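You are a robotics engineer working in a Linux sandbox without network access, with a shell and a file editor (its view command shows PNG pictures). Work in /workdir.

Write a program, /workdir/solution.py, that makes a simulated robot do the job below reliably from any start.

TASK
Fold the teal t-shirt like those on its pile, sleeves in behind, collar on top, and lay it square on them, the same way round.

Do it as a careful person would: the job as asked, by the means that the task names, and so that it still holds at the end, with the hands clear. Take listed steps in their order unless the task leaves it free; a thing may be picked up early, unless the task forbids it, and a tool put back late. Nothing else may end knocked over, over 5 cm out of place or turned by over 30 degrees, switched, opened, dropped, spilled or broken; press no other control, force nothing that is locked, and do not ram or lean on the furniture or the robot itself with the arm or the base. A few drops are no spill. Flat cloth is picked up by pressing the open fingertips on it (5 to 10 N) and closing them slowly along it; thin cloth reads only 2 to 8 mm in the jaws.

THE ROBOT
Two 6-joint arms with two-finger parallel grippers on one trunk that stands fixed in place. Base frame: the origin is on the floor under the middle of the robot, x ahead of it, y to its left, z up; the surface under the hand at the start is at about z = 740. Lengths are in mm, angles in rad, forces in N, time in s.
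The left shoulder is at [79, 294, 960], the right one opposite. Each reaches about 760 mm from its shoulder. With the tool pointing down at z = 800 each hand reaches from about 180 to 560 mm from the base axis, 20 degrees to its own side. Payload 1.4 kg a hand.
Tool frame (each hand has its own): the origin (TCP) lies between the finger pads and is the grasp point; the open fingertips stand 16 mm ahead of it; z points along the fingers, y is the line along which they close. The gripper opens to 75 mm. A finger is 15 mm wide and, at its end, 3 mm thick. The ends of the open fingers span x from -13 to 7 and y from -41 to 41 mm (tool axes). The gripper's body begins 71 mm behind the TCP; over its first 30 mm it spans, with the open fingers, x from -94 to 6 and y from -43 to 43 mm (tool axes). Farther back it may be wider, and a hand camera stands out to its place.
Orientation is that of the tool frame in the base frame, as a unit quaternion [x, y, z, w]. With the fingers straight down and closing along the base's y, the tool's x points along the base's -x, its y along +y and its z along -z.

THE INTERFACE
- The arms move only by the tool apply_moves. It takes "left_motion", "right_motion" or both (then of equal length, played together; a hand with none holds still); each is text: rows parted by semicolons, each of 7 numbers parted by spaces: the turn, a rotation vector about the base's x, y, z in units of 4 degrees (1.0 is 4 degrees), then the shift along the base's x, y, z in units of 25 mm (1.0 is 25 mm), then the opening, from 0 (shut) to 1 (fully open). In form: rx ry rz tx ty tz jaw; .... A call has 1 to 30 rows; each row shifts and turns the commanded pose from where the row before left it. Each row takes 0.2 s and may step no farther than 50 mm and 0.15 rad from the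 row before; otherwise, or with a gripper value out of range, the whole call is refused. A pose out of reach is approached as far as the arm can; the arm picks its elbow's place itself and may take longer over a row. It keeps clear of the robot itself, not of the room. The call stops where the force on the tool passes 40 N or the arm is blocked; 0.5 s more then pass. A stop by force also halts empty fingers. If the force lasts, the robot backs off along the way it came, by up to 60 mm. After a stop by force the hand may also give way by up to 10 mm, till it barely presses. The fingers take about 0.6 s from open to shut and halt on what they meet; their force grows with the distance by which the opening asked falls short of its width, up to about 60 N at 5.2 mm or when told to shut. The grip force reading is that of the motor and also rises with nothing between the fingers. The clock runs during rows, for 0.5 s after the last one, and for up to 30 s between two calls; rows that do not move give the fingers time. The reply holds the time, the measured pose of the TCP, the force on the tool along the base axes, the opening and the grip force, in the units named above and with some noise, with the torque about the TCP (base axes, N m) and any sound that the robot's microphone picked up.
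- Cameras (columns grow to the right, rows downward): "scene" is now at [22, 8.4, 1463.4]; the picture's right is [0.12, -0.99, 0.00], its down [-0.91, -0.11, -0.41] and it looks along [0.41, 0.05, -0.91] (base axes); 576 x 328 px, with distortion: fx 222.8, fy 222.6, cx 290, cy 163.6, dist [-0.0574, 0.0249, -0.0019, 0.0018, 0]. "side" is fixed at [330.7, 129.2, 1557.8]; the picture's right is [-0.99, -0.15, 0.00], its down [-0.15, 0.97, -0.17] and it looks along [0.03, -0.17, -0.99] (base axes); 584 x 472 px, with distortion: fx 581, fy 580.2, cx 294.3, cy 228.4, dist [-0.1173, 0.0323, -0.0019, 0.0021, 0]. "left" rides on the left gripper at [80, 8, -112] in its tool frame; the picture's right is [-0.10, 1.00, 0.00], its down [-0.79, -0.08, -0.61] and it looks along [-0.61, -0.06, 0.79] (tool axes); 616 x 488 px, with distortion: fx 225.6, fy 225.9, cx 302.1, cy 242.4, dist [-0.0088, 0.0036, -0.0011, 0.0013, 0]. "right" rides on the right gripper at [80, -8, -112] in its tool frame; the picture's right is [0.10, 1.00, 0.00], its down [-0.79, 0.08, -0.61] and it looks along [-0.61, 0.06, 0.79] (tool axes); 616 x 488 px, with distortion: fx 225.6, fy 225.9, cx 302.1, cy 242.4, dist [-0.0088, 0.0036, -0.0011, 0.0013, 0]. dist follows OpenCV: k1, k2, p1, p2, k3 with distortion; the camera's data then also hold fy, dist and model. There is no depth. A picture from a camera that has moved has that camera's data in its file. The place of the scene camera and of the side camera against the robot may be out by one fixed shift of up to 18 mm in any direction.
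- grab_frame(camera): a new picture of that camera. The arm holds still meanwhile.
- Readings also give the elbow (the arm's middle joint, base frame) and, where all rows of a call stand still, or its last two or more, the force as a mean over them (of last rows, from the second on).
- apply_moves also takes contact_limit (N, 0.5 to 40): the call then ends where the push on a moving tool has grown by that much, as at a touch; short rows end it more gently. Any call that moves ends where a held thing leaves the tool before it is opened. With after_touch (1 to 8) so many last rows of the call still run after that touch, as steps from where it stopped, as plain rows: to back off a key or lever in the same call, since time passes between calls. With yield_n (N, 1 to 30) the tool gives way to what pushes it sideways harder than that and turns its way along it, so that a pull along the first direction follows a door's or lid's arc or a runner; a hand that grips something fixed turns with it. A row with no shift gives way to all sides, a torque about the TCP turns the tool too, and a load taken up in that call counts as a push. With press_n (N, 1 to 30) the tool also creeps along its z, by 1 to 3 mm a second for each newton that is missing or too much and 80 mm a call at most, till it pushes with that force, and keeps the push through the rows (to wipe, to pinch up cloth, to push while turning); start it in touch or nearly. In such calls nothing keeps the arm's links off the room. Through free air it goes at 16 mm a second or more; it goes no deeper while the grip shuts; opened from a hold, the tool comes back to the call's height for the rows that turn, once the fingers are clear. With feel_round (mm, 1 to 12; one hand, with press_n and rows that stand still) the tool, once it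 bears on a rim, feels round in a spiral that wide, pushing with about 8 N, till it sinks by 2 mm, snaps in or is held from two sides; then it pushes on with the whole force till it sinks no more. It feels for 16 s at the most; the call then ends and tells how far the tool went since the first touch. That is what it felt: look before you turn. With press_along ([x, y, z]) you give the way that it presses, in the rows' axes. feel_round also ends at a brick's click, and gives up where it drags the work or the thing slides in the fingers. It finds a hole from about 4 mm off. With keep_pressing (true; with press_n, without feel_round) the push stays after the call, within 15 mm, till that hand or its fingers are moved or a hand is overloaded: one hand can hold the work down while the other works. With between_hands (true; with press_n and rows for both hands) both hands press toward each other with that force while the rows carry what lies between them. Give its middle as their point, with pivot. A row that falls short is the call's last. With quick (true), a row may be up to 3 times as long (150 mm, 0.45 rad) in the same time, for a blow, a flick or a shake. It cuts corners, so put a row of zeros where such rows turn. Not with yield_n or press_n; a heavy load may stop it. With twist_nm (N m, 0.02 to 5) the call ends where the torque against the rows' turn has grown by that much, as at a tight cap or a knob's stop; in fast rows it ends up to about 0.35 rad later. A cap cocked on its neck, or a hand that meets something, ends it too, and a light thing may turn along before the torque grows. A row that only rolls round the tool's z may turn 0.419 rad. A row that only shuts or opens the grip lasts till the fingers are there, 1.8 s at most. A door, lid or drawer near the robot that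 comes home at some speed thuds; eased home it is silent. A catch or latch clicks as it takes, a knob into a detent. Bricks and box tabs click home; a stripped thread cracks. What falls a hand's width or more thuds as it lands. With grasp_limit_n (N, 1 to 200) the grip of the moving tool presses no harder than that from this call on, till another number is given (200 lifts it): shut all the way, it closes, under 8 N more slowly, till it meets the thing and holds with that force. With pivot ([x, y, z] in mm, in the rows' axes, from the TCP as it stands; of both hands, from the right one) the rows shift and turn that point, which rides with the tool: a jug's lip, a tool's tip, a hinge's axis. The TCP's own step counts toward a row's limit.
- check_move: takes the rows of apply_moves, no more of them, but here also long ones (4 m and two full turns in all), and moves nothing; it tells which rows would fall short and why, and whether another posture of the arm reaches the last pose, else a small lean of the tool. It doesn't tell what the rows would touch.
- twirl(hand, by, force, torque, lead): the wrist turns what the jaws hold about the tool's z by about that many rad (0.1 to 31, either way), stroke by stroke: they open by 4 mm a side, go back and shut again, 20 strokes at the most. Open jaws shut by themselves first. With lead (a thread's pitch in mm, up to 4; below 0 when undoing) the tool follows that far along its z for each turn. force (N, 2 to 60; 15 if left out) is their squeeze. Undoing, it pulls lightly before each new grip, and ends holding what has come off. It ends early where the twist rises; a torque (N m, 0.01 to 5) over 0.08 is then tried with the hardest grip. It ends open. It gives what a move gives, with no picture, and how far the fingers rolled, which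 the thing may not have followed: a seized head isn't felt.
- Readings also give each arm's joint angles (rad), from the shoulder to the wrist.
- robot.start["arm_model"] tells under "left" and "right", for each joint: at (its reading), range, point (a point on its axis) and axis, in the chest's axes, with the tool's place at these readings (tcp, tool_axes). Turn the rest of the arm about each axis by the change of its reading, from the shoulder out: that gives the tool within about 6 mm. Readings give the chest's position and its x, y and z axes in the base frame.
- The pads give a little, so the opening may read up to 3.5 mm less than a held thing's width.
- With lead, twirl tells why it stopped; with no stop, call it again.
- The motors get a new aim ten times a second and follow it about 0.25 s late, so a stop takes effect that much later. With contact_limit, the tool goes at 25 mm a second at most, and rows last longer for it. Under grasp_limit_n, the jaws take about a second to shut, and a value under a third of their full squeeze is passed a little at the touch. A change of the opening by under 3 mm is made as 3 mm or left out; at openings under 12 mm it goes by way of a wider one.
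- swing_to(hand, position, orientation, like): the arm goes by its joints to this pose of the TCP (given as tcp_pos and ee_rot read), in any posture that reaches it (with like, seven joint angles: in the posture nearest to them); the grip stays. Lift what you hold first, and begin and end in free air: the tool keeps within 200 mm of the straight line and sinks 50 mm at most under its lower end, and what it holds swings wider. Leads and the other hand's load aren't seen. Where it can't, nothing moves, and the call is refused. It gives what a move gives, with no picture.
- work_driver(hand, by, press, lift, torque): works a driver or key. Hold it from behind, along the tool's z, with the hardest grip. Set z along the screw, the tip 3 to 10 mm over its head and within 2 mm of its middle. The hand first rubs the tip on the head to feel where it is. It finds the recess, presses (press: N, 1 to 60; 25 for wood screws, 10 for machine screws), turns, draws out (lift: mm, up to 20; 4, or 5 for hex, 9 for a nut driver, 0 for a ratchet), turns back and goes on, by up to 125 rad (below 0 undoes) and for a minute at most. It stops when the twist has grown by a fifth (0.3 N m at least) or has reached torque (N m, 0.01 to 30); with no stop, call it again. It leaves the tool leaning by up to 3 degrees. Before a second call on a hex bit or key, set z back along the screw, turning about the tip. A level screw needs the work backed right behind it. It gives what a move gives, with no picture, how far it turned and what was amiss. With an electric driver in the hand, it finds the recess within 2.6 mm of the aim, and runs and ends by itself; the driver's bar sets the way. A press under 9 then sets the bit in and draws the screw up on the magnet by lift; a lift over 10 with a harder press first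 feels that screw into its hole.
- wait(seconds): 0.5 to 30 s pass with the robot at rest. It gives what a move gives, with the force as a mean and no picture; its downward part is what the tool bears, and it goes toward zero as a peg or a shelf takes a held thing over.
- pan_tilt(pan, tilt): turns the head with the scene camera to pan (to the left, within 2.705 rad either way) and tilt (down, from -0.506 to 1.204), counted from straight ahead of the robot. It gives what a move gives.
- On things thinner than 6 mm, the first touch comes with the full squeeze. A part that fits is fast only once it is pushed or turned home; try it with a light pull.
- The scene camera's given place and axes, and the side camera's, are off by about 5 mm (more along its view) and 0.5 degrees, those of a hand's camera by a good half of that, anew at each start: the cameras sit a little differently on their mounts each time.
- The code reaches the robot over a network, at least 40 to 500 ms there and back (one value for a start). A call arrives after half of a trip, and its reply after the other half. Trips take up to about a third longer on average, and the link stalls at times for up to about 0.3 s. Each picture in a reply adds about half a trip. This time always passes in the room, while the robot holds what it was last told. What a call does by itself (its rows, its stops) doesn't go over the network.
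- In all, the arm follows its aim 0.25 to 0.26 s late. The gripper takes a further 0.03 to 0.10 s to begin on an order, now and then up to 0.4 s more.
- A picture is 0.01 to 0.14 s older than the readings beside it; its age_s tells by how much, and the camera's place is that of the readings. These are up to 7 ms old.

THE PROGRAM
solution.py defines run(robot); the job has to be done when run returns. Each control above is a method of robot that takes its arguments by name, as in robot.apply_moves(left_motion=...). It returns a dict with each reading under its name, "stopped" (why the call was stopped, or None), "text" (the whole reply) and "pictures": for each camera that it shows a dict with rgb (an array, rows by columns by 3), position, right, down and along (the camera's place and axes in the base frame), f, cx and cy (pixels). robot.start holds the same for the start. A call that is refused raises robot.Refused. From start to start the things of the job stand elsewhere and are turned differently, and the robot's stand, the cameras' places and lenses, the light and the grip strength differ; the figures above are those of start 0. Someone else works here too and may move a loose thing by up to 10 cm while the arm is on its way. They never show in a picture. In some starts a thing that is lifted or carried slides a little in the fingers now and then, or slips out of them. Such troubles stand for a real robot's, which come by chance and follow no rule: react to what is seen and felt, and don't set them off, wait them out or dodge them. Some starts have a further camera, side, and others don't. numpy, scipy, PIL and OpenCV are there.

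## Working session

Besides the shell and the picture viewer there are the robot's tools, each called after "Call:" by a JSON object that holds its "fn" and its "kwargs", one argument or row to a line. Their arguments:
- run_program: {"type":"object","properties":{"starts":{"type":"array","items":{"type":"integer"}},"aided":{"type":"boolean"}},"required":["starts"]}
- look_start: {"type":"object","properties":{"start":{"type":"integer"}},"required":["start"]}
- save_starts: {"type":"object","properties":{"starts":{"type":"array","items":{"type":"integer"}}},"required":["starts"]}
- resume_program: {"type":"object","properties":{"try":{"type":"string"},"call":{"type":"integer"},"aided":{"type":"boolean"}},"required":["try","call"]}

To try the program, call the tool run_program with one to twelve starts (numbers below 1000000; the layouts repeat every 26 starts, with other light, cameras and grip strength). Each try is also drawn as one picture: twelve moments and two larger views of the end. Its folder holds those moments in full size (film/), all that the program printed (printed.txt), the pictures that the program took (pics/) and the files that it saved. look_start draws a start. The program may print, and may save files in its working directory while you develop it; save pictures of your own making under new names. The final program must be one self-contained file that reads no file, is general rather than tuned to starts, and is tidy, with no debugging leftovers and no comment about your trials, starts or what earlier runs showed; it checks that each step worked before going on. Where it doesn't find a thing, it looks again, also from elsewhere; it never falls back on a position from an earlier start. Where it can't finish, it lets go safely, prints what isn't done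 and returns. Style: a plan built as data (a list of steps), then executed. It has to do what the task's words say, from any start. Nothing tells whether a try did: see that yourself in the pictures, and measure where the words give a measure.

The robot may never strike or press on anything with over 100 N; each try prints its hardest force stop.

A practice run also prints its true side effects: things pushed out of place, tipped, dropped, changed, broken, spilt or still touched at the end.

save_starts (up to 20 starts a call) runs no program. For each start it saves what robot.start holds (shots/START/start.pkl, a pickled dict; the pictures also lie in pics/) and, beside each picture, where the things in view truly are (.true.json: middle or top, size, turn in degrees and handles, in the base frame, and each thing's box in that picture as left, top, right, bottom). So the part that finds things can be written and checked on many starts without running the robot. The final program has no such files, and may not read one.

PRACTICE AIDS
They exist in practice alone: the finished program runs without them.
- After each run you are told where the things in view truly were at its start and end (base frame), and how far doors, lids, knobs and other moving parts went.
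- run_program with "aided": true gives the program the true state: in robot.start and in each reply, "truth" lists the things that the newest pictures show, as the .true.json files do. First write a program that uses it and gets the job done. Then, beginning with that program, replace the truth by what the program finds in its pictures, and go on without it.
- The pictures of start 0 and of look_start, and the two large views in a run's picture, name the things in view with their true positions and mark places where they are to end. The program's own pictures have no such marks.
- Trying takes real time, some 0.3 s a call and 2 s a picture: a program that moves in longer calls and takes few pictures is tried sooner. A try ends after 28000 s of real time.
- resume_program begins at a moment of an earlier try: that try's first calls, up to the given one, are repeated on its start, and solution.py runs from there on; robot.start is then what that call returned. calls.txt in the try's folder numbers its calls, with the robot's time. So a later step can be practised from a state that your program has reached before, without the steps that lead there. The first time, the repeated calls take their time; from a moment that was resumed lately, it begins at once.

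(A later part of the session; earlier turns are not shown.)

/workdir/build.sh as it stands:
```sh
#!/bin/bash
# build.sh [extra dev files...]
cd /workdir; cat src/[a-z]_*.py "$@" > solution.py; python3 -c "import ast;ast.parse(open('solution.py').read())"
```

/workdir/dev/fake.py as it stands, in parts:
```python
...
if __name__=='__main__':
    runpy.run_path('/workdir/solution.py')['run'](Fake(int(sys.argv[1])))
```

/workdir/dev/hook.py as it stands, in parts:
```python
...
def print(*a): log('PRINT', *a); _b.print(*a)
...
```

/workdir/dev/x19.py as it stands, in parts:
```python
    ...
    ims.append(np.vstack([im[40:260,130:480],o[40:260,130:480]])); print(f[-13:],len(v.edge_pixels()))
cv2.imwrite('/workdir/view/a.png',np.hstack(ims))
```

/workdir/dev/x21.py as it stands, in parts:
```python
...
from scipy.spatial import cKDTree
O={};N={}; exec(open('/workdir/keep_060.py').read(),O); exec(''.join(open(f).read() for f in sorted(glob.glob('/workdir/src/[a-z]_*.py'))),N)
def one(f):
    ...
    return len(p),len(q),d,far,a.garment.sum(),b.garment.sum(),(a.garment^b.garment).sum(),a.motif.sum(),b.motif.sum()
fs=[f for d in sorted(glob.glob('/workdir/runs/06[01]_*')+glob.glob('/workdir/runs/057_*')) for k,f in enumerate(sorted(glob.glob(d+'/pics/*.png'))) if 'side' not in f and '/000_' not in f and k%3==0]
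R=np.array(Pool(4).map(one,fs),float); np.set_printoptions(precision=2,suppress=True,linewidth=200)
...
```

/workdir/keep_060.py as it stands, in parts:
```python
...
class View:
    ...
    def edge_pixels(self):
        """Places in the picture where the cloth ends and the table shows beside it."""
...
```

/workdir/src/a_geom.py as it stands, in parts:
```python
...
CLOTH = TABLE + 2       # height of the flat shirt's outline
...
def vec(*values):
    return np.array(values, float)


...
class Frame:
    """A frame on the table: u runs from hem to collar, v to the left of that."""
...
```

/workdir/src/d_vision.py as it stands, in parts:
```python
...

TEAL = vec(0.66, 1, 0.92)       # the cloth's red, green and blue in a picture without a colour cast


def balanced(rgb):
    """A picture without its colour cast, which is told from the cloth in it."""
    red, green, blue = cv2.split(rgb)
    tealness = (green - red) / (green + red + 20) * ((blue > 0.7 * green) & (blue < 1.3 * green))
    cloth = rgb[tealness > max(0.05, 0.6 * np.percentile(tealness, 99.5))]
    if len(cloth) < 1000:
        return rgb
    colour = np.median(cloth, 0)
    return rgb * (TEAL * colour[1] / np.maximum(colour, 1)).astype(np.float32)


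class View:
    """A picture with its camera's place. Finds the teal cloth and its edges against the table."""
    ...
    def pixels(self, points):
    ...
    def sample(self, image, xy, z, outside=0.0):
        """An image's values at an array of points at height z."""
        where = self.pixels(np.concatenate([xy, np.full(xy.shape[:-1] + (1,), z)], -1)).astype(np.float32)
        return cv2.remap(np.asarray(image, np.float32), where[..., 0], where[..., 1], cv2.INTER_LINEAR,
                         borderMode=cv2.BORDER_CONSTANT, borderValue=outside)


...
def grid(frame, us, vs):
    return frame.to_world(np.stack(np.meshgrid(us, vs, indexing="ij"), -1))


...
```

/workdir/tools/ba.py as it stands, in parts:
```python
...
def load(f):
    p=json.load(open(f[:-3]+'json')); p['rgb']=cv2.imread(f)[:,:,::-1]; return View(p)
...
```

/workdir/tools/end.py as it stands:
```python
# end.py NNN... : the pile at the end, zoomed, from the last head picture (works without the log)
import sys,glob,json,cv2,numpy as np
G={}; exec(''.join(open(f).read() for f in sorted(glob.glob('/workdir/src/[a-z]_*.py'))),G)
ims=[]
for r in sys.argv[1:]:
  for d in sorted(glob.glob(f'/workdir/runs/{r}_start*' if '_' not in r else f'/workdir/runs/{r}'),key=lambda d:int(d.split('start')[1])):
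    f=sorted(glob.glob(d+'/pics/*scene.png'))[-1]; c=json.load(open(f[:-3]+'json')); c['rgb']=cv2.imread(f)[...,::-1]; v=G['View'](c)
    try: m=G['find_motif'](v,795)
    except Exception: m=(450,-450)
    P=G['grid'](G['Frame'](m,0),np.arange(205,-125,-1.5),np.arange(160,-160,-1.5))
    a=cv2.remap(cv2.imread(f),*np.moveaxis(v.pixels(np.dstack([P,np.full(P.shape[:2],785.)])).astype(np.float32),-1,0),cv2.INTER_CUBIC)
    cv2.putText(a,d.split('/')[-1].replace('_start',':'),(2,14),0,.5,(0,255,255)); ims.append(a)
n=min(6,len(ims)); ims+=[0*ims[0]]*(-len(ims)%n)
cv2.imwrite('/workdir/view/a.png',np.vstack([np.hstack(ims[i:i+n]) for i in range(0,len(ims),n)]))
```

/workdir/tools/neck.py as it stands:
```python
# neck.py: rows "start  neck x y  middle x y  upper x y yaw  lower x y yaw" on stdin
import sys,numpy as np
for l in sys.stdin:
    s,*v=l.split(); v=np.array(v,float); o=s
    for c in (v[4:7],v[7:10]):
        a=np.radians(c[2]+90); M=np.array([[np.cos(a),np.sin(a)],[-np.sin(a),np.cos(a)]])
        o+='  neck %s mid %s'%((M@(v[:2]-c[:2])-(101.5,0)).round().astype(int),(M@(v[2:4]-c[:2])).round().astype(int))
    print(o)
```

```bash
cd /workdir && cat > dev/x22.py <<'E'
import sys,glob,json,cv2,numpy as np
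O={};N={}; exec(open('/workdir/keep_060.py').read(),O); exec(''.join(open(f).read() for f in sorted(glob.glob('/workdir/src/[a-z]_*.py'))),N)
cols=[]
for f in sys.argv[1:]:
    f='/workdir/runs/'+f.replace(':','/pics/')+'.png'; c=json.load(open(f[:-3]+'json')); im=cv2.imread(f); c['rgb']=im[...,::-1]; col=[im]
    sm=cv2.GaussianBlur(c['rgb'].astype(np.float32),(0,0),.7); print(f[14:],(N['balanced'](sm).mean((0,1))/sm.mean((0,1))).round(2))
    for G in (O,N):
        v=G['View'](c); o=im.copy(); o[v.wood]=(o[v.wood]*0.5+np.array([0,100,127])).astype(np.uint8); o[v.garment]=(255,100,0); o[v.motif]=(255,255,255)
        for p in v.edge_pixels(): cv2.circle(o,(int(p[0]+.5),int(p[1]+.5)),1,(0,0,255),-1)
        col.append(o)
    cols.append(np.vstack([cv2.resize(a,(int(a.shape[1]*200/a.shape[0]),200),interpolation=cv2.INTER_AREA) for a in col]))
cv2.imwrite('/workdir/view/a.png',np.hstack(cols))
E
python3 dev/x22.py 057_start410:213_scene 060_start528:110_scene 060_start529:095_scene 060_start525:023_left 057_start411:077_left
```

```text
057_start410/pics/213_scene.png [0.92 1.   1.18]
060_start528/pics/110_scene.png [0.96 1.   1.05]
060_start529/pics/095_scene.png [1.07 1.   0.96]
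060_start525/pics/023_left.png [1.08 1.   1.03]
057_start411/pics/077_left.png [1.06 1.   0.96]
```

View /workdir/view/a.png

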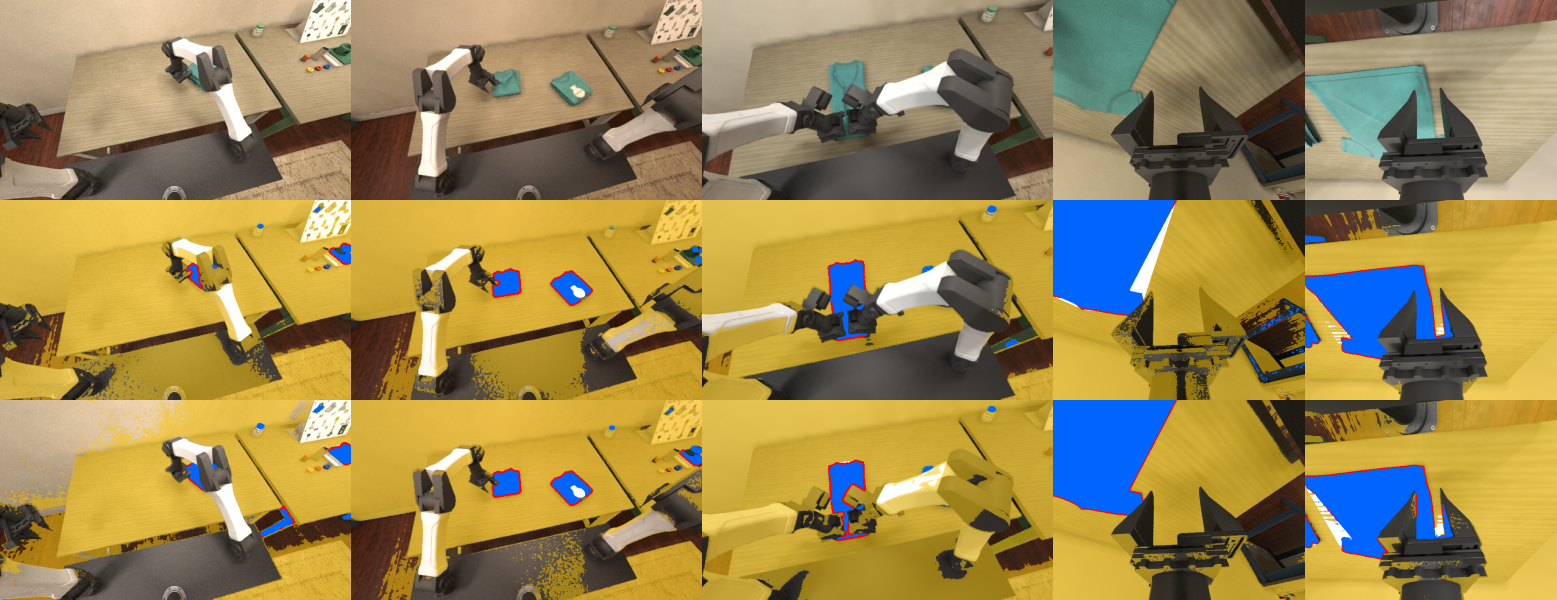

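```bash
cd /workdir && python3 - <<'E'
p='src/d_vision.py'; s=open(p).read()
s=s.replace('''TEAL = vec(0.66, 1, 0.92)       # the cloth's red, green and blue in a picture without a colour cast
''','''TEAL = vec(0.6, 1, 0.9), vec(0.69, 1, 0.98)     # the range of the cloth's red, green and blue under a mild colour cast
''')
s=s.replace('''    """A picture without its colour cast, which is told from the cloth in it."""''','''    """A picture with a strong colour cast taken out. The cast is told from the cloth."""''')
s=s.replace('''    colour = np.median(cloth, 0)
    return rgb * (TEAL * colour[1] / np.maximum(colour, 1)).astype(np.float32)
''','''    colour = np.median((cloth + 1) / (cloth[:, 1:2] + 1), 0)
    return rgb * (np.clip(colour, *TEAL) / colour).astype(np.float32)
''')
open(p,'w').write(s)
E
python3 dev/x21.py | cut -c1-130 | head -24
```

```text
652 edge ratio [ 0.6   0.95  1.    1.    1.01 13.14] shift [  0.     0.33 327.72] xor [0.   0.02 0.11 0.48]
5
057_start410/pics/213_scene.png [ 232.    139.      0.35   31.   1327.   2007.    680.      2.     15.  ]
060_start520/pics/216_scene.png [ 256.  255.    0.    0. 1654. 1750.  110.   36.   29.]
060_start528/pics/110_scene.png [ 444.  514.    0.   68. 4066. 4456.  390.  302.  301.]
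060_start528/pics/125_scene.png [ 492.  558.    0.   65. 5107. 5413.  306.  306.  306.]
060_start528/pics/176_scene.png [ 245.    318.      0.34   73.   2684.   2978.    294.    307.    304.  ]
[1049, 1006, 990, 981, 719, 902, 815, 620, 684, 671, 680, 728, 671, 326, 360, 323, 330, 390, 362, 325]
```

```bash
cd /workdir && cat > dev/x23.py <<'E'
# the packet after halving and after turning, for some tries
import sys,glob,json,cv2,numpy as np
exec(''.join(open(f).read() for f in sorted(glob.glob('/workdir/src/[a-z]_*.py'))))
rows=[]
for d in sys.argv[1:]:
    P=grid(Frame((0,0),0),np.arange(760,170,-2.),np.arange(250,-170,-2.)); seq=[]
    fs=sorted(glob.glob(f'/workdir/runs/{d}/pics/*scene.png')); st=[]
    for f in fs:
        c=json.load(open(f[:-3]+'json')); c['rgb']=cv2.imread(f)[...,::-1]; v=View(c)
        g=(v.sample(v.garment,P,CLOTH)>.5); im=v.sample(v.rgb[...,::-1],P,CLOTH+4).astype(np.uint8)
        arm=((v.sample(v.wood|v.garment,P,CLOTH)<.5)[:270]).mean()
        if arm<0.04: cv2.putText(im,d[-3:]+' '+f[-13:-10],(2,12),0,.45,(255,255,255)); st.append((g[:,:185].sum(),im,f))
    a=np.array([s[0] for s in st]); k=int(np.argmax(a<0.36*a[0]))
    keep=[]
    for s in st[k-1:]:
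        if not keep or np.abs(s[1].astype(int)-keep[-1]).mean()>5: keep.append(s[1])
    rows+=keep[:3]
n=6; rows+=[0*rows[0]]*(-len(rows)%n)
cv2.imwrite('/workdir/view/a.png',np.vstack([np.hstack(rows[i:i+n]) for i in range(0,len(rows),n)]))
E
python3 dev/x23.py 061_start540 061_start537 060_start530 061_start532
```

```text
(no output)
```

View /workdir/view/a.png

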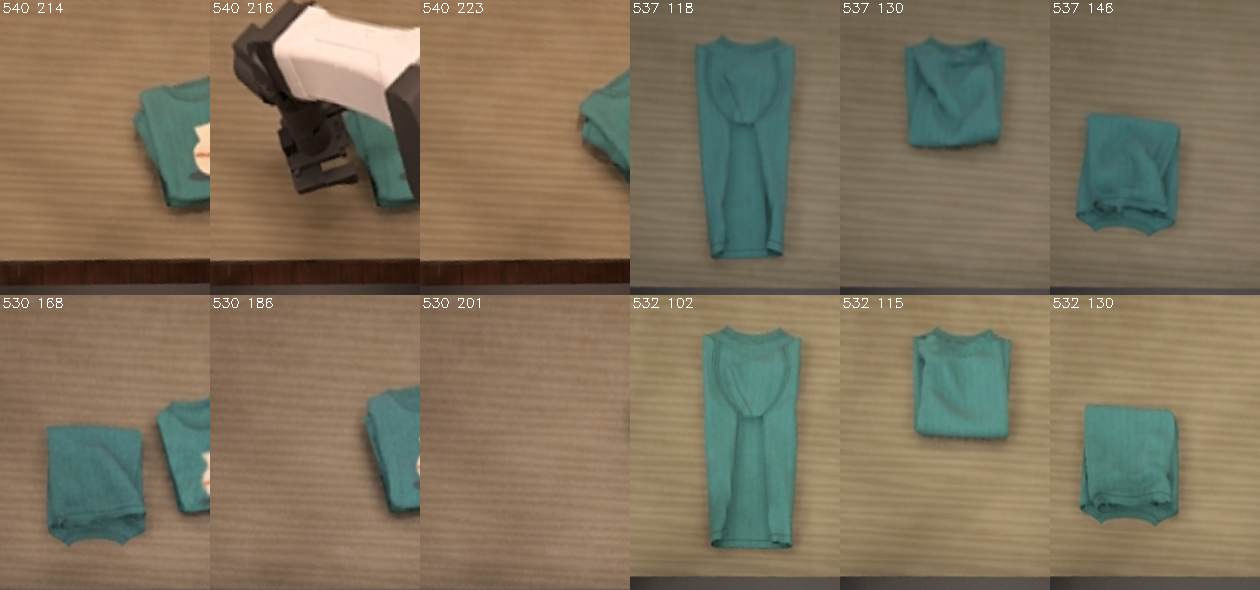

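```bash
cd /workdir && cat > dev/x24.py <<'E'
import numpy as np,glob
D="""520 629 -428 609 -449 640 -461 -135
521 462 -414 463 -520 485 -459 -78
522 504 -455 512 -531 541 -466 -79
523 448 -411 448 -462 481 -430 -73
524 451 -475 431 -554 463 -501 -93
525 534 -407 508 -516 566 -481 -105
526 519 -303 478 -358 531 -342 -114
527 575 -394 538 -479 599 -443 -101
528 539 -356 514 -391 555 -376 -79
529 522 -385 480 -471 519 -441 -122
530 590 -433 543 -542 611 -506 -99
531 420 -487 372 -530 429 -514 -93
532 549 -531 502 -631 571 -594 -102
533 615 -497 607 -561 610 -529 -87
534 455 -439 463 -538 492 -452 -78
535 506 -367 471 -478 538 -430 -101
536 448 -515 427 -538 504 -542 -96
537 464 -462 402 -522 475 -537 -109
538 534 -533 500 -639 572 -579 -90
539 490 -332 481 -425 509 -369 -79
540 664 -324 611 -490 687 -459 -101
541 463 -330 428 -388 482 -397 -120
542 549 -355 534 -444 559 -397 -93
543 574 -419 562 -493 627 -427 -74"""
R=[]
for l in D.split('\n'):
    v=np.array(l.split(),float); a=np.radians(v[7]+90); M=np.array([[np.cos(a),np.sin(a)],[-np.sin(a),np.cos(a)]])
    p,q=M@(v[1:3]-v[5:7]),M@(v[3:5]-v[5:7]); R.append([v[0],p[1],q[1],(p[1]+q[1])/2,p[0],q[0]])
R=np.array(R); print(R.round().astype(int).T); print(R.mean(0).round(),R.std(0).round())
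E
python3 dev/x24.py; cat > dev/x25.py <<'E'
import sys,glob,json,cv2,numpy as np
exec(''.join(open(f).read() for f in sorted(glob.glob('/workdir/src/[a-z]_*.py'))))
d=sys.argv[1]; ims=[]
for f in sorted(glob.glob(f'/workdir/runs/{d}/pics/*scene.png')):
    if int(f[-13:-10]) not in eval(sys.argv[2]): continue
    c=json.load(open(f[:-3]+'json')); c['rgb']=cv2.imread(f)[...,::-1]; v=View(c); P=grid(Frame((0,0),0),np.arange(760,170,-2.),np.arange(280,-280,-2.))
    im=v.sample(v.rgb[...,::-1],P,CLOTH+4).astype(np.uint8); cv2.putText(im,f[-13:-10],(2,12),0,.45,(255,255,255)); ims.append(im)
cv2.imwrite('/workdir/view/a.png',np.hstack(ims))
E
ls runs/061_start540/pics | grep png | tr '\n' ' ' | sed 's/.png//g;s/_scene//g'
```

```text
[[520 521 522 523 524 525 526 527 528 529 530 531 532 533 534 535 536 537
  538 539 540 541 542 543]
 [ 16  49  18  28  25  63  31  44  23  49  69  26  57  32  20  56  21  67
   46  40 128  49  41  22]
 [-13 -55 -58 -21 -55 -49 -36 -47  -7 -46 -46 -19 -51 -32 -78 -60  -4 -10
  -60 -50 -45 -19 -48 -46]
 [  1  -3 -20   3 -15   7  -3  -2   8   1  11   4   3   0 -29  -2   8  29
   -7  -5  42  15  -3 -12]
 [-31 -13 -34 -26 -13 -50 -27 -33 -12 -27 -32 -10 -35   7 -33 -43 -59 -35
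  -38 -12 -48 -50 -12 -49]
 [-30 -34 -41 -41 -29 -47 -42 -53 -43 -17 -62 -56 -60  -5 -46 -57 -77 -74
  -72 -38 -69 -51 -23 -81]]
[532.  42. -40.   1. -30. -48.] [ 7. 24. 19. 14. 16. 19.]
000_left 000_right 000 000_side 004 006_left 007_right 010_left 011_right 013_left 014_right 016_left 018_right 020_left 021_right 024_left 025_right 027 028 030 042 043 045 046_left 057 058 060 061_left 073 074 076 077_right 088 089 091 092_right 103 104 106 117 118 120 132 133 135 144 146 154 156 164 166 175 177 186 187 189_right 193 210 212_right 214 216 223 225 232 234 241 243 251 
```

```bash
cd /workdir && python3 dev/x25.py 061_start540 "(58,104,118,133,210)"; cat runs/061_start540/printed.txt
```

```text
(no output)
```

View /workdir/view/a.png

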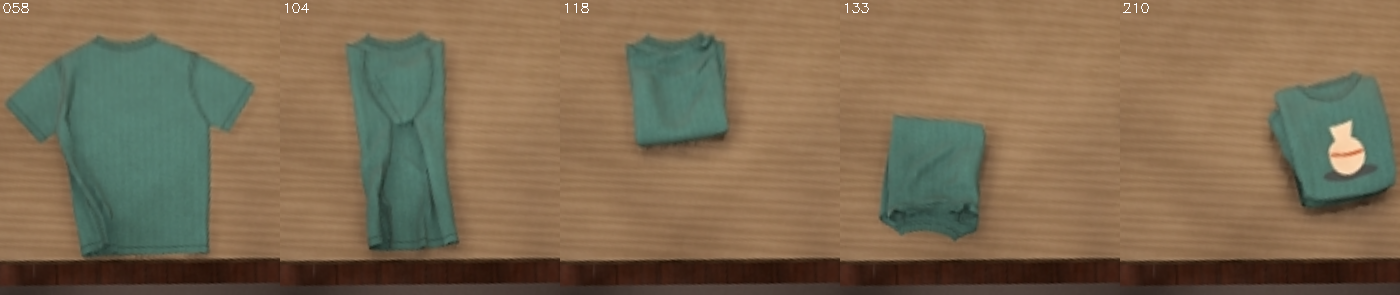

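```bash
cd /workdir && cat > dev/x26.py <<'E'
import sys,glob,json,cv2,numpy as np
exec(''.join(open(f).read() for f in sorted(glob.glob('/workdir/src/[a-z]_*.py'))))
ims=[]
for a,box in (('061_start540:077_right',(420,200,60,-260)),('061_start540:089_scene',(420,200,160,-160)),('061_start540:104_scene',(420,200,160,-160)),('061_start540:212_right',(570,350,20,-300))):
    f='/workdir/runs/'+a.replace(':','/pics/')+'.png'; c=json.load(open(f[:-3]+'json')); im=cv2.imread(f); c['rgb']=im[...,::-1]; v=View(c)
    P=grid(Frame((0,0),0),np.arange(box[0],box[1],-.9),np.arange(box[2],box[3],-.9))
    ims.append(cv2.remap(im,*np.moveaxis(v.pixels(np.dstack([P,np.full(P.shape[:2],790. if '212' in a else 745.)])).astype(np.float32),-1,0),cv2.INTER_CUBIC))
cv2.imwrite('/workdir/view/a.png',np.hstack(ims))
E
python3 dev/x26.py
```

```text
(no output)
```

View /workdir/view/a.png

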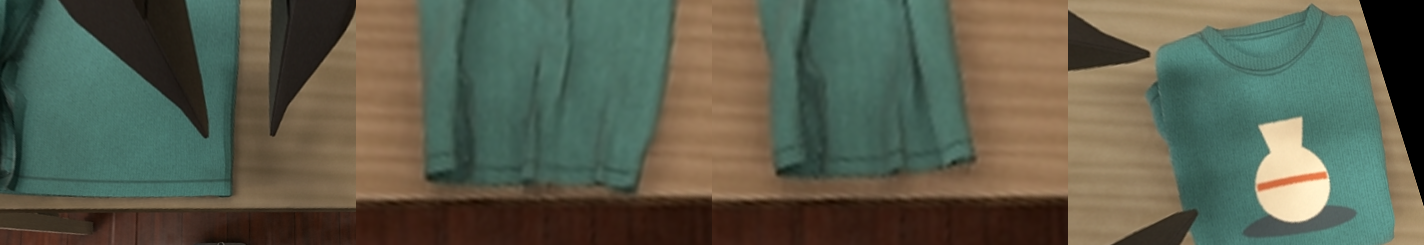

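```bash
cd /workdir && ./build.sh && cat > dev/x27.py <<'E'
import sys,glob,json,cv2,numpy as np
O={};N={}; exec(open('/workdir/keep_060.py').read(),O); exec(open('/workdir/solution.py').read(),N)
for a in ('061_start540:133_scene','061_start532:130_scene','061_start540:212_right'):
    f='/workdir/runs/'+a.replace(':','/pics/')+'.png'; c=json.load(open(f[:-3]+'json')); im=cv2.imread(f)[...,::-1]; o=a
    for g in ((1,1,1),(.85,1,1.1),(.75,1,1.15),(.68,1,1.25),(1.1,1,.92),(1.2,1,.85),(.85,1,.88),(1.15,1,1.2),(.5,.5,.5),(1.6,1.6,1.6)):
        c['rgb']=np.clip(im*np.array(g),0,255); o+=' %d>%d'%tuple(len(G['View'](c).edge_pixels()) for G in (O,N))
    print(o)
E
python3 dev/x27.py; awk 'length>120' solution.py | wc -l; diff keep_060.py solution.py
```

```text
061_start540:133_scene 506>508 641>641 591>633 427>627 489>508 214>508 508>508 431>657 500>506 506>507
061_start532:130_scene 686>686 686>686 321>686 618>686 686>686 685>686 686>686 686>686 686>686 686>686
061_start540:212_right 1056>1056 1057>1057 430>1057 299>1057 1060>1059 1031>1059 1058>1057 1052>1059 1057>1057 1057>1057
0
346a347,360
> TEAL = vec(0.6, 1, 0.9), vec(0.69, 1, 0.98)     # the range of the cloth's red, green and blue under a mild colour cast
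> 
> 
> def balanced(rgb):
>     """A picture with a strong colour cast taken out. The cast is told from the cloth."""
>     red, green, blue = cv2.split(rgb)
>     tealness = (green - red) / (green + red + 20) * ((blue > 0.7 * green) & (blue < 1.3 * green))
>     cloth = rgb[tealness > max(0.05, 0.6 * np.percentile(tealness, 99.5))]
>     if len(cloth) < 1000:
>         return rgb
>     colour = np.median((cloth + 1) / (cloth[:, 1:2] + 1), 0)
>     return rgb * (np.clip(colour, *TEAL) / colour).astype(np.float32)
> 
> 
357c371
<         red, green, blue = cv2.split(cv2.GaussianBlur(self.rgb, (0, 0), 0.7))
---
>         red, green, blue = cv2.split(balanced(cv2.GaussianBlur(self.rgb, (0, 0), 0.7)))
```

Call:
{"fn": "run_program", "kwargs": {
  "starts": [544,545,572,603,634,665,696,715,748,774,797,826]
}}

```text
start 544: the program ran to its end; ended at 402 s after 189 calls; force stops 0; side effects: none; picture: runs/062_start544/film.png
truly, at the start (base frame, mm): teal t-shirt middle [460.0, -55.0, 742.0], its own corners (two of the hem, then the upper outer ends) [[235.0, -230.0, 742.0], [222.0, 102.0, 742.0], [565.0, 202.0, 743.0], [585.0, -302.0, 743.0]], the middle of its top edge [663.0, -47.0, 742.0], 100% lying open; folded teal t-shirt middle [360.0, -378.0, 771.0], turned -86.0 degrees; folded teal t-shirt middle [372.0, -371.0, 750.0], turned -89.0 degrees
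truly, at the end (base frame, mm): teal t-shirt middle [358.0, -385.0, 797.0], its own corners (two of the hem, then the upper outer ends) [[447.0, -364.0, 794.0], [411.0, -402.0, 789.0], [417.0, -348.0, 803.0], [386.0, -453.0, 790.0]], the middle of its top edge [471.0, -389.0, 783.0], 26% lying open; folded teal t-shirt middle [364.0, -382.0, 771.0], turned -93.0 degrees; folded teal t-shirt middle [372.0, -385.0, 750.0], turned -94.0 degrees

start 545: the program ran to its end; ended at 356 s after 183 calls; force stops 0; side effects: none; picture: runs/062_start545/film.png
truly, at the start (base frame, mm): teal t-shirt middle [448.0, 12.0, 742.0], its own corners (two of the hem, then the upper outer ends) [[186.0, -101.0, 742.0], [258.0, 224.0, 742.0], [615.0, 233.0, 743.0], [506.0, -259.0, 743.0]], the middle of its top edge [646.0, -32.0, 742.0], 100% lying open; folded teal t-shirt middle [428.0, -429.0, 771.0], turned -115.0 degrees; folded teal t-shirt middle [437.0, -425.0, 750.0], turned -118.0 degrees
truly, at the end (base frame, mm): teal t-shirt middle [423.0, -417.0, 795.0], its own corners (two of the hem, then the upper outer ends) [[521.0, -436.0, 797.0], [485.0, -488.0, 794.0], [477.0, -387.0, 803.0], [433.0, -483.0, 802.0]], the middle of its top edge [522.0, -467.0, 783.0], 28% lying open; folded teal t-shirt middle [431.0, -424.0, 771.0], turned -117.0 degrees; folded teal t-shirt middle [439.0, -424.0, 750.0], turned -117.0 degrees

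start 572: the program ran to its end; ended at 499 s after 235 calls; force stops 0; side effects: none; picture: runs/062_start572/film.png
truly, at the start (base frame, mm): teal t-shirt middle [473.0, 32.0, 742.0], its own corners (two of the hem, then the upper outer ends) [[245.0, -138.0, 742.0], [239.0, 195.0, 742.0], [584.0, 286.0, 743.0], [592.0, -218.0, 743.0]], the middle of its top edge [676.0, 36.0, 742.0], 100% lying open; folded teal t-shirt middle [546.0, -398.0, 771.0], turned -121.0 degrees; folded teal t-shirt middle [554.0, -395.0, 750.0], turned -124.0 degrees
truly, at the end (base frame, mm): teal t-shirt middle [559.0, -373.0, 796.0], its own corners (two of the hem, then the upper outer ends) [[634.0, -404.0, 796.0], [602.0, -433.0, 787.0], [618.0, -347.0, 805.0], [569.0, -441.0, 801.0]], the middle of its top edge [656.0, -428.0, 783.0], 27% lying open

start 603: the program ran to its end; ended at 375 s after 202 calls; force stops 0; side effects: none; picture: runs/062_start603/film.png
truly, at the start (base frame, mm): teal t-shirt middle [459.0, -104.0, 742.0], its own corners (two of the hem, then the upper outer ends) [[221.0, -261.0, 742.0], [235.0, 72.0, 742.0], [585.0, 143.0, 743.0], [563.0, -361.0, 743.0]], the middle of its top edge [662.0, -113.0, 742.0], 100% lying open; folded teal t-shirt middle [457.0, -447.0, 771.0], turned -104.0 degrees; folded teal t-shirt middle [466.0, -447.0, 750.0], turned -106.0 degrees
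truly, at the end (base frame, mm): teal t-shirt middle [444.0, -443.0, 796.0], its own corners (two of the hem, then the upper outer ends) [[533.0, -421.0, 791.0], [493.0, -503.0, 792.0], [502.0, -404.0, 807.0], [471.0, -506.0, 804.0]], the middle of its top edge [559.0, -475.0, 783.0], 29% lying open; folded teal t-shirt middle [458.0, -442.0, 771.0], turned -104.0 degrees; folded teal t-shirt middle [466.0, -448.0, 750.0], turned -106.0 degrees

start 634: the program ran to its end; ended at 483 s after 229 calls; force stops 0; side effects: none; picture: runs/062_start634/film.png
truly, at the start (base frame, mm): teal t-shirt middle [442.0, -106.0, 742.0], its own corners (two of the hem, then the upper outer ends) [[221.0, -286.0, 742.0], [201.0, 46.0, 742.0], [541.0, 153.0, 743.0], [572.0, -350.0, 743.0]], the middle of its top edge [645.0, -93.0, 742.0], 100% lying open; folded teal t-shirt middle [508.0, -469.0, 771.0], turned -102.0 degrees
truly, at the end (base frame, mm): teal t-shirt middle [492.0, -472.0, 794.0], its own corners (two of the hem, then the upper outer ends) [[571.0, -448.0, 792.0], [555.0, -541.0, 788.0], [551.0, -444.0, 804.0], [531.0, -431.0, 802.0]], the middle of its top edge [616.0, -500.0, 782.0], 31% lying open; folded teal t-shirt middle [503.0, -472.0, 771.0], turned -99.0 degrees; folded teal t-shirt middle [513.0, -479.0, 750.0], turned -102.0 degrees
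fold the right side in: the cloth has slipped from the fingers

start 665: the program ran to its end; ended at 310 s after 162 calls; force stops 0; side effects: none; picture: runs/062_start665/film.png
truly, at the start (base frame, mm): teal t-shirt middle [437.0, 110.0, 742.0], its own corners (two of the hem, then the upper outer ends) [[255.0, -110.0, 742.0], [171.0, 212.0, 742.0], [484.0, 383.0, 743.0], [612.0, -105.0, 743.0]], the middle of its top edge [633.0, 161.0, 742.0], 100% lying open; folded teal t-shirt middle [427.0, -409.0, 771.0], turned -104.0 degrees; folded teal t-shirt middle [437.0, -409.0, 750.0], turned -106.0 degrees
truly, at the end (base frame, mm): teal t-shirt middle [420.0, -409.0, 794.0], its own corners (two of the hem, then the upper outer ends) [[514.0, -391.0, 787.0], [478.0, -472.0, 797.0], [473.0, -384.0, 796.0], [444.0, -472.0, 799.0]], the middle of its top edge [531.0, -454.0, 783.0], 29% lying open; folded teal t-shirt middle [428.0, -413.0, 771.0], turned -109.0 degrees; folded teal t-shirt middle [438.0, -417.0, 750.0], turned -108.0 degrees

start 696: the program ran to its end; ended at 503 s after 226 calls; force stops 0; side effects: none; picture: runs/062_start696/film.png
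truly, at the start (base frame, mm): teal t-shirt middle [591.0, 49.0, 742.0], its own corners (two of the hem, then the upper outer ends) [[318.0, -32.0, 742.0], [426.0, 282.0, 742.0], [782.0, 250.0, 743.0], [617.0, -227.0, 743.0]], the middle of its top edge [782.0, -17.0, 742.0], 100% lying open
truly, at the end (base frame, mm): teal t-shirt middle [549.0, -449.0, 795.0], its own corners (two of the hem, then the upper outer ends) [[653.0, -435.0, 783.0], [603.0, -520.0, 788.0], [611.0, -409.0, 803.0], [582.0, -506.0, 793.0]], the middle of its top edge [669.0, -471.0, 783.0], 30% lying open

start 715: the program ran to its end; ended at 431 s after 224 calls; force stops 0; side effects: none; picture: runs/062_start715/film.png
truly, at the start (base frame, mm): teal t-shirt middle [536.0, -44.0, 742.0], its own corners (two of the hem, then the upper outer ends) [[347.0, -257.0, 742.0], [273.0, 67.0, 742.0], [592.0, 228.0, 743.0], [704.0, -264.0, 743.0]], the middle of its top edge [734.0, 1.0, 742.0], 100% lying open
truly, at the end (base frame, mm): teal t-shirt middle [518.0, -533.0, 794.0], its own corners (two of the hem, then the upper outer ends) [[593.0, -497.0, 791.0], [598.0, -589.0, 791.0], [576.0, -502.0, 795.0], [551.0, -560.0, 800.0]], the middle of its top edge [635.0, -553.0, 780.0], 30% lying open; folded teal t-shirt middle [517.0, -544.0, 771.0], turned -95.0 degrees; folded teal t-shirt middle [527.0, -545.0, 750.0], turned -96.0 degrees

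start 748: the program ran to its end; ended at 539 s after 215 calls; force stops 0; side effects: none; picture: runs/062_start748/film.png
truly, at the start (base frame, mm): teal t-shirt middle [591.0, 49.0, 742.0], its own corners (two of the hem, then the upper outer ends) [[318.0, -32.0, 742.0], [426.0, 282.0, 742.0], [782.0, 250.0, 743.0], [617.0, -227.0, 743.0]], the middle of its top edge [782.0, -17.0, 742.0], 100% lying open
truly, at the end (base frame, mm): teal t-shirt middle [554.0, -425.0, 796.0], its own corners (two of the hem, then the upper outer ends) [[643.0, -419.0, 787.0], [596.0, -480.0, 787.0], [620.0, -389.0, 808.0], [576.0, -482.0, 801.0]], the middle of its top edge [665.0, -457.0, 783.0], 28% lying open

start 774: the program ran to its end; ended at 520 s after 246 calls; force stops 0; side effects: none; picture: runs/062_start774/film.png
truly, at the start (base frame, mm): teal t-shirt middle [591.0, 49.0, 742.0], its own corners (two of the hem, then the upper outer ends) [[317.0, -33.0, 742.0], [426.0, 282.0, 742.0], [782.0, 250.0, 743.0], [617.0, -227.0, 743.0]], the middle of its top edge [782.0, -17.0, 742.0], 100% lying open
truly, at the end (base frame, mm): teal t-shirt middle [541.0, -442.0, 795.0], its own corners (two of the hem, then the upper outer ends) [[644.0, -431.0, 788.0], [602.0, -511.0, 789.0], [599.0, -411.0, 800.0], [558.0, -496.0, 802.0]], the middle of its top edge [650.0, -478.0, 783.0], 28% lying open

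start 797: the program ran to its end; ended at 389 s after 174 calls; force stops 0; side effects: none; picture: runs/062_start797/film.png
truly, at the start (base frame, mm): teal t-shirt middle [463.0, 31.0, 742.0], its own corners (two of the hem, then the upper outer ends) [[287.0, -193.0, 742.0], [194.0, 126.0, 742.0], [503.0, 305.0, 743.0], [643.0, -180.0, 743.0]], the middle of its top edge [658.0, 87.0, 742.0], 100% lying open; folded teal t-shirt middle [381.0, -488.0, 771.0], turned -105.0 degrees; folded teal t-shirt middle [390.0, -487.0, 750.0], turned -108.0 degrees
truly, at the end (base frame, mm): teal t-shirt middle [385.0, -494.0, 795.0], its own corners (two of the hem, then the upper outer ends) [[480.0, -485.0, 789.0], [446.0, -557.0, 791.0], [439.0, -471.0, 802.0], [396.0, -563.0, 800.0]], the middle of its top edge [488.0, -543.0, 781.0], 28% lying open; folded teal t-shirt middle [386.0, -491.0, 771.0], turned -112.0 degrees; folded teal t-shirt middle [397.0, -494.0, 750.0], turned -112.0 degrees

start 826: the program ran to its end; ended at 479 s after 234 calls; force stops 0; side effects: none; picture: runs/062_start826/film.png
truly, at the start (base frame, mm): teal t-shirt middle [591.0, 49.0, 742.0], its own corners (two of the hem, then the upper outer ends) [[317.0, -33.0, 742.0], [426.0, 282.0, 742.0], [782.0, 250.0, 743.0], [617.0, -227.0, 743.0]], the middle of its top edge [782.0, -17.0, 742.0], 100% lying open
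truly, at the end (base frame, mm): teal t-shirt middle [567.0, -435.0, 795.0], its own corners (two of the hem, then the upper outer ends) [[662.0, -409.0, 794.0], [616.0, -498.0, 792.0], [626.0, -416.0, 809.0], [579.0, -495.0, 803.0]], the middle of its top edge [670.0, -493.0, 783.0], 28% lying open
```

```bash
cd /workdir && cp solution.py keep_062.py && python3 tools/neck.py <<'E'
544 471 -389 358 -385 364 -382 -93 372 -385 -94
545 522 -467 423 -417 431 -424 -117 439 -424 -117
603 559 -475 444 -443 458 -442 -104 466 -448 -106
634 616 -500 492 -472 503 -472 -99 513 -479 -102
665 531 -454 420 -409 428 -413 -109 438 -417 -108
715 635 -553 518 -533 517 -544 -95 527 -545 -96
797 488 -543 385 -494 386 -491 -112 397 -494 -112
E
python3 tools/ba.py 062; cp view/a.png view/b.png; python3 tools/end.py 062; cat runs/062_*/printed.txt
```

```text
544  neck [ 6 -1] mid [-6 -3]  neck [-2  3] mid [-14  -1]
545  neck [-1  3] mid [-10   3]  neck [-8 -1] mid [-17  -1]
603  neck [ 4 -8] mid [-13  -4]  neck [-5  0] mid [-23  -1]
634  neck [ 14 -10] mid [-11  -2]  neck [4 1] mid [-22   2]
665  neck [ 9 -5] mid [-9  1]  neck [-2 -6] mid [-20   2]
715  neck [17  1] mid [ 0 11]  neck [7 3] mid [-10  11]
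797  neck [ 13 -10] mid [ 0 -3]  neck [  1 -11] mid [-11  -4]
544 3 neck [14.  1.] motif [14.  4.]
545 2 neck [ 6. -2.] motif [3. 7.]
572 2 neck [ 9. 12.] motif [ 2. 14.]
603 2 neck [13. -7.] motif [12. -1.]
634 3 neck [18. -9.] motif [12. -1.]
665 2 neck [ 13. -13.] motif [12.  2.]
696 2 neck [15.  5.] motif [16.  6.]
715 2 neck [ 2. 17.] motif [5. 5.]
748 2 neck [16.  5.] motif [15. -0.]
774 2 neck [  9. -17.] motif [ 7. -6.]
797 2 neck [ 18. -18.] motif [15. -5.]
826 2 neck [  8. -21.] motif [ 7. -2.]
fold the right side in: the cloth has slipped from the fingers
```

View /workdir/view/b.png

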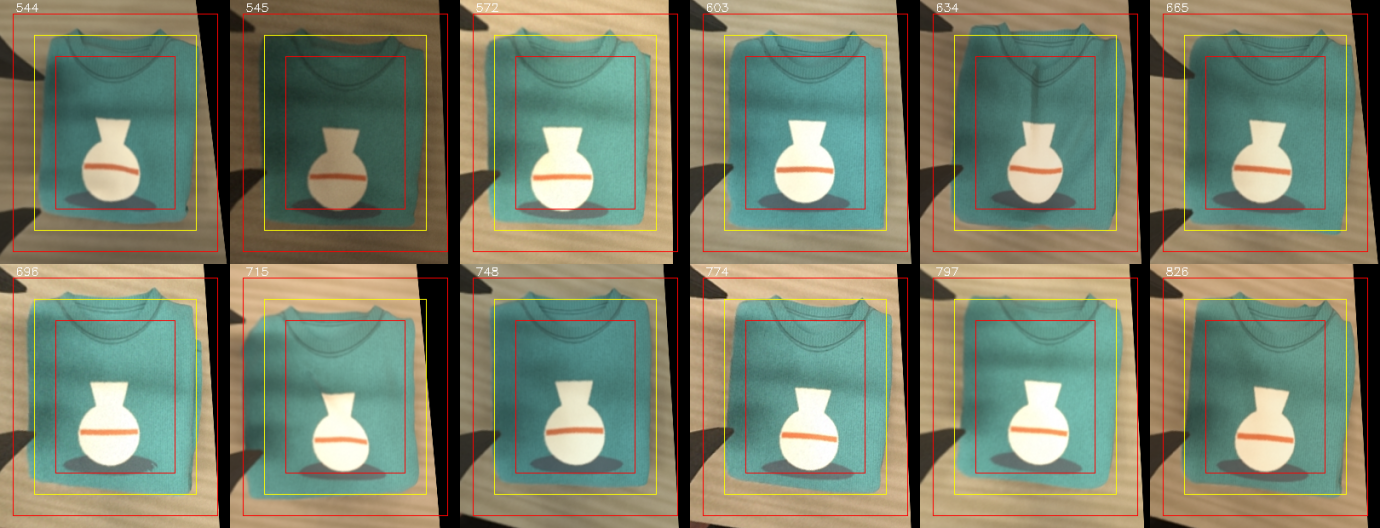

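View /workdir/view/a.png

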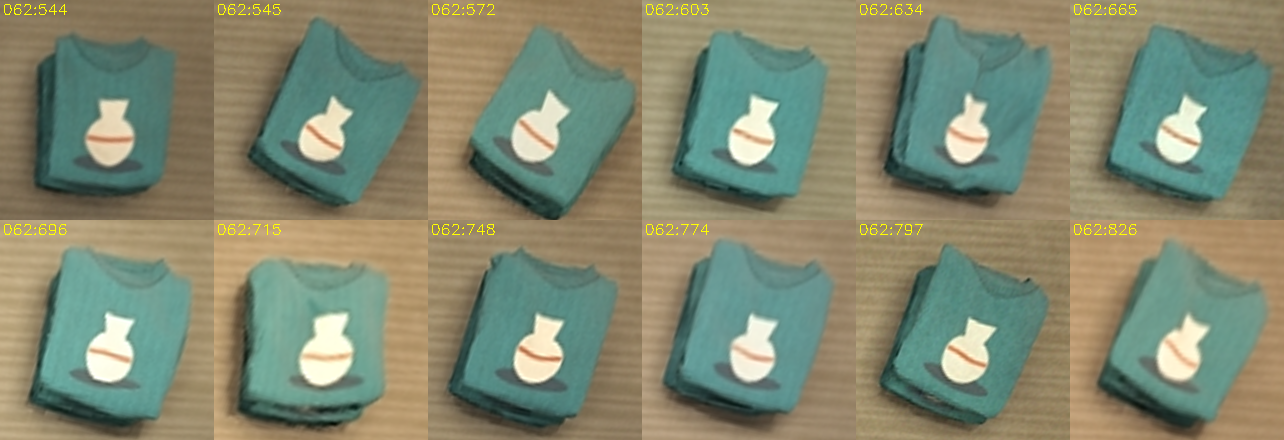

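```bash
cd /workdir && cmp solution.py runs/062_start826/solution.py && echo "same file as tried"; sed -n 1,30p solution.py; echo ...; grep -n -i -E "open\(|pickle|json|truth|debug|trial|start [0-9]|todo|print\(|sleep" solution.py; python3 -m pyflakes solution.py 2>&1 | head -5; wc -l solution.py
```

```text
same file as tried
"""Folds the flat t-shirt like those on its pile and lays it square on them.

The shirt lies face down. It is drawn within reach of both hands, its sides and sleeves are folded onto its back
and its hem up to the collar. The folded shirt is turned round, the pile is slid up beside it, and it is turned
over onto the pile, which then is slid back. PLAN, at the end of the file, lists these steps and their checks.

Lengths are in mm and angles in degrees, but for joint angles, which are in rad.
"""
from collections import namedtuple
from contextlib import suppress
from functools import cache

import cv2
import numpy as np
from scipy.optimize import least_squares
from scipy.spatial import cKDTree
from scipy.spatial.transform import Rotation as Rot

HANDS = ("left", "right")
SIDE = {"left": 1, "right": -1}
UP = np.array([0.0, 0.0, 1.0])
TABLE = 740.0           # nominal height of the table top
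CLOTH = TABLE + 2       # height of the flat shirt's outline
PILE_TOP = TABLE + 42
JAW_MAX = 75.0


class Trouble(Exception):
    """A step cannot be finished."""

...
1474:            print(f"{step.name}: {trouble}")
1486:        print("Not done: " + "; ".join(undone))
python3.13: No module named pyflakes
1486 solution.py
```

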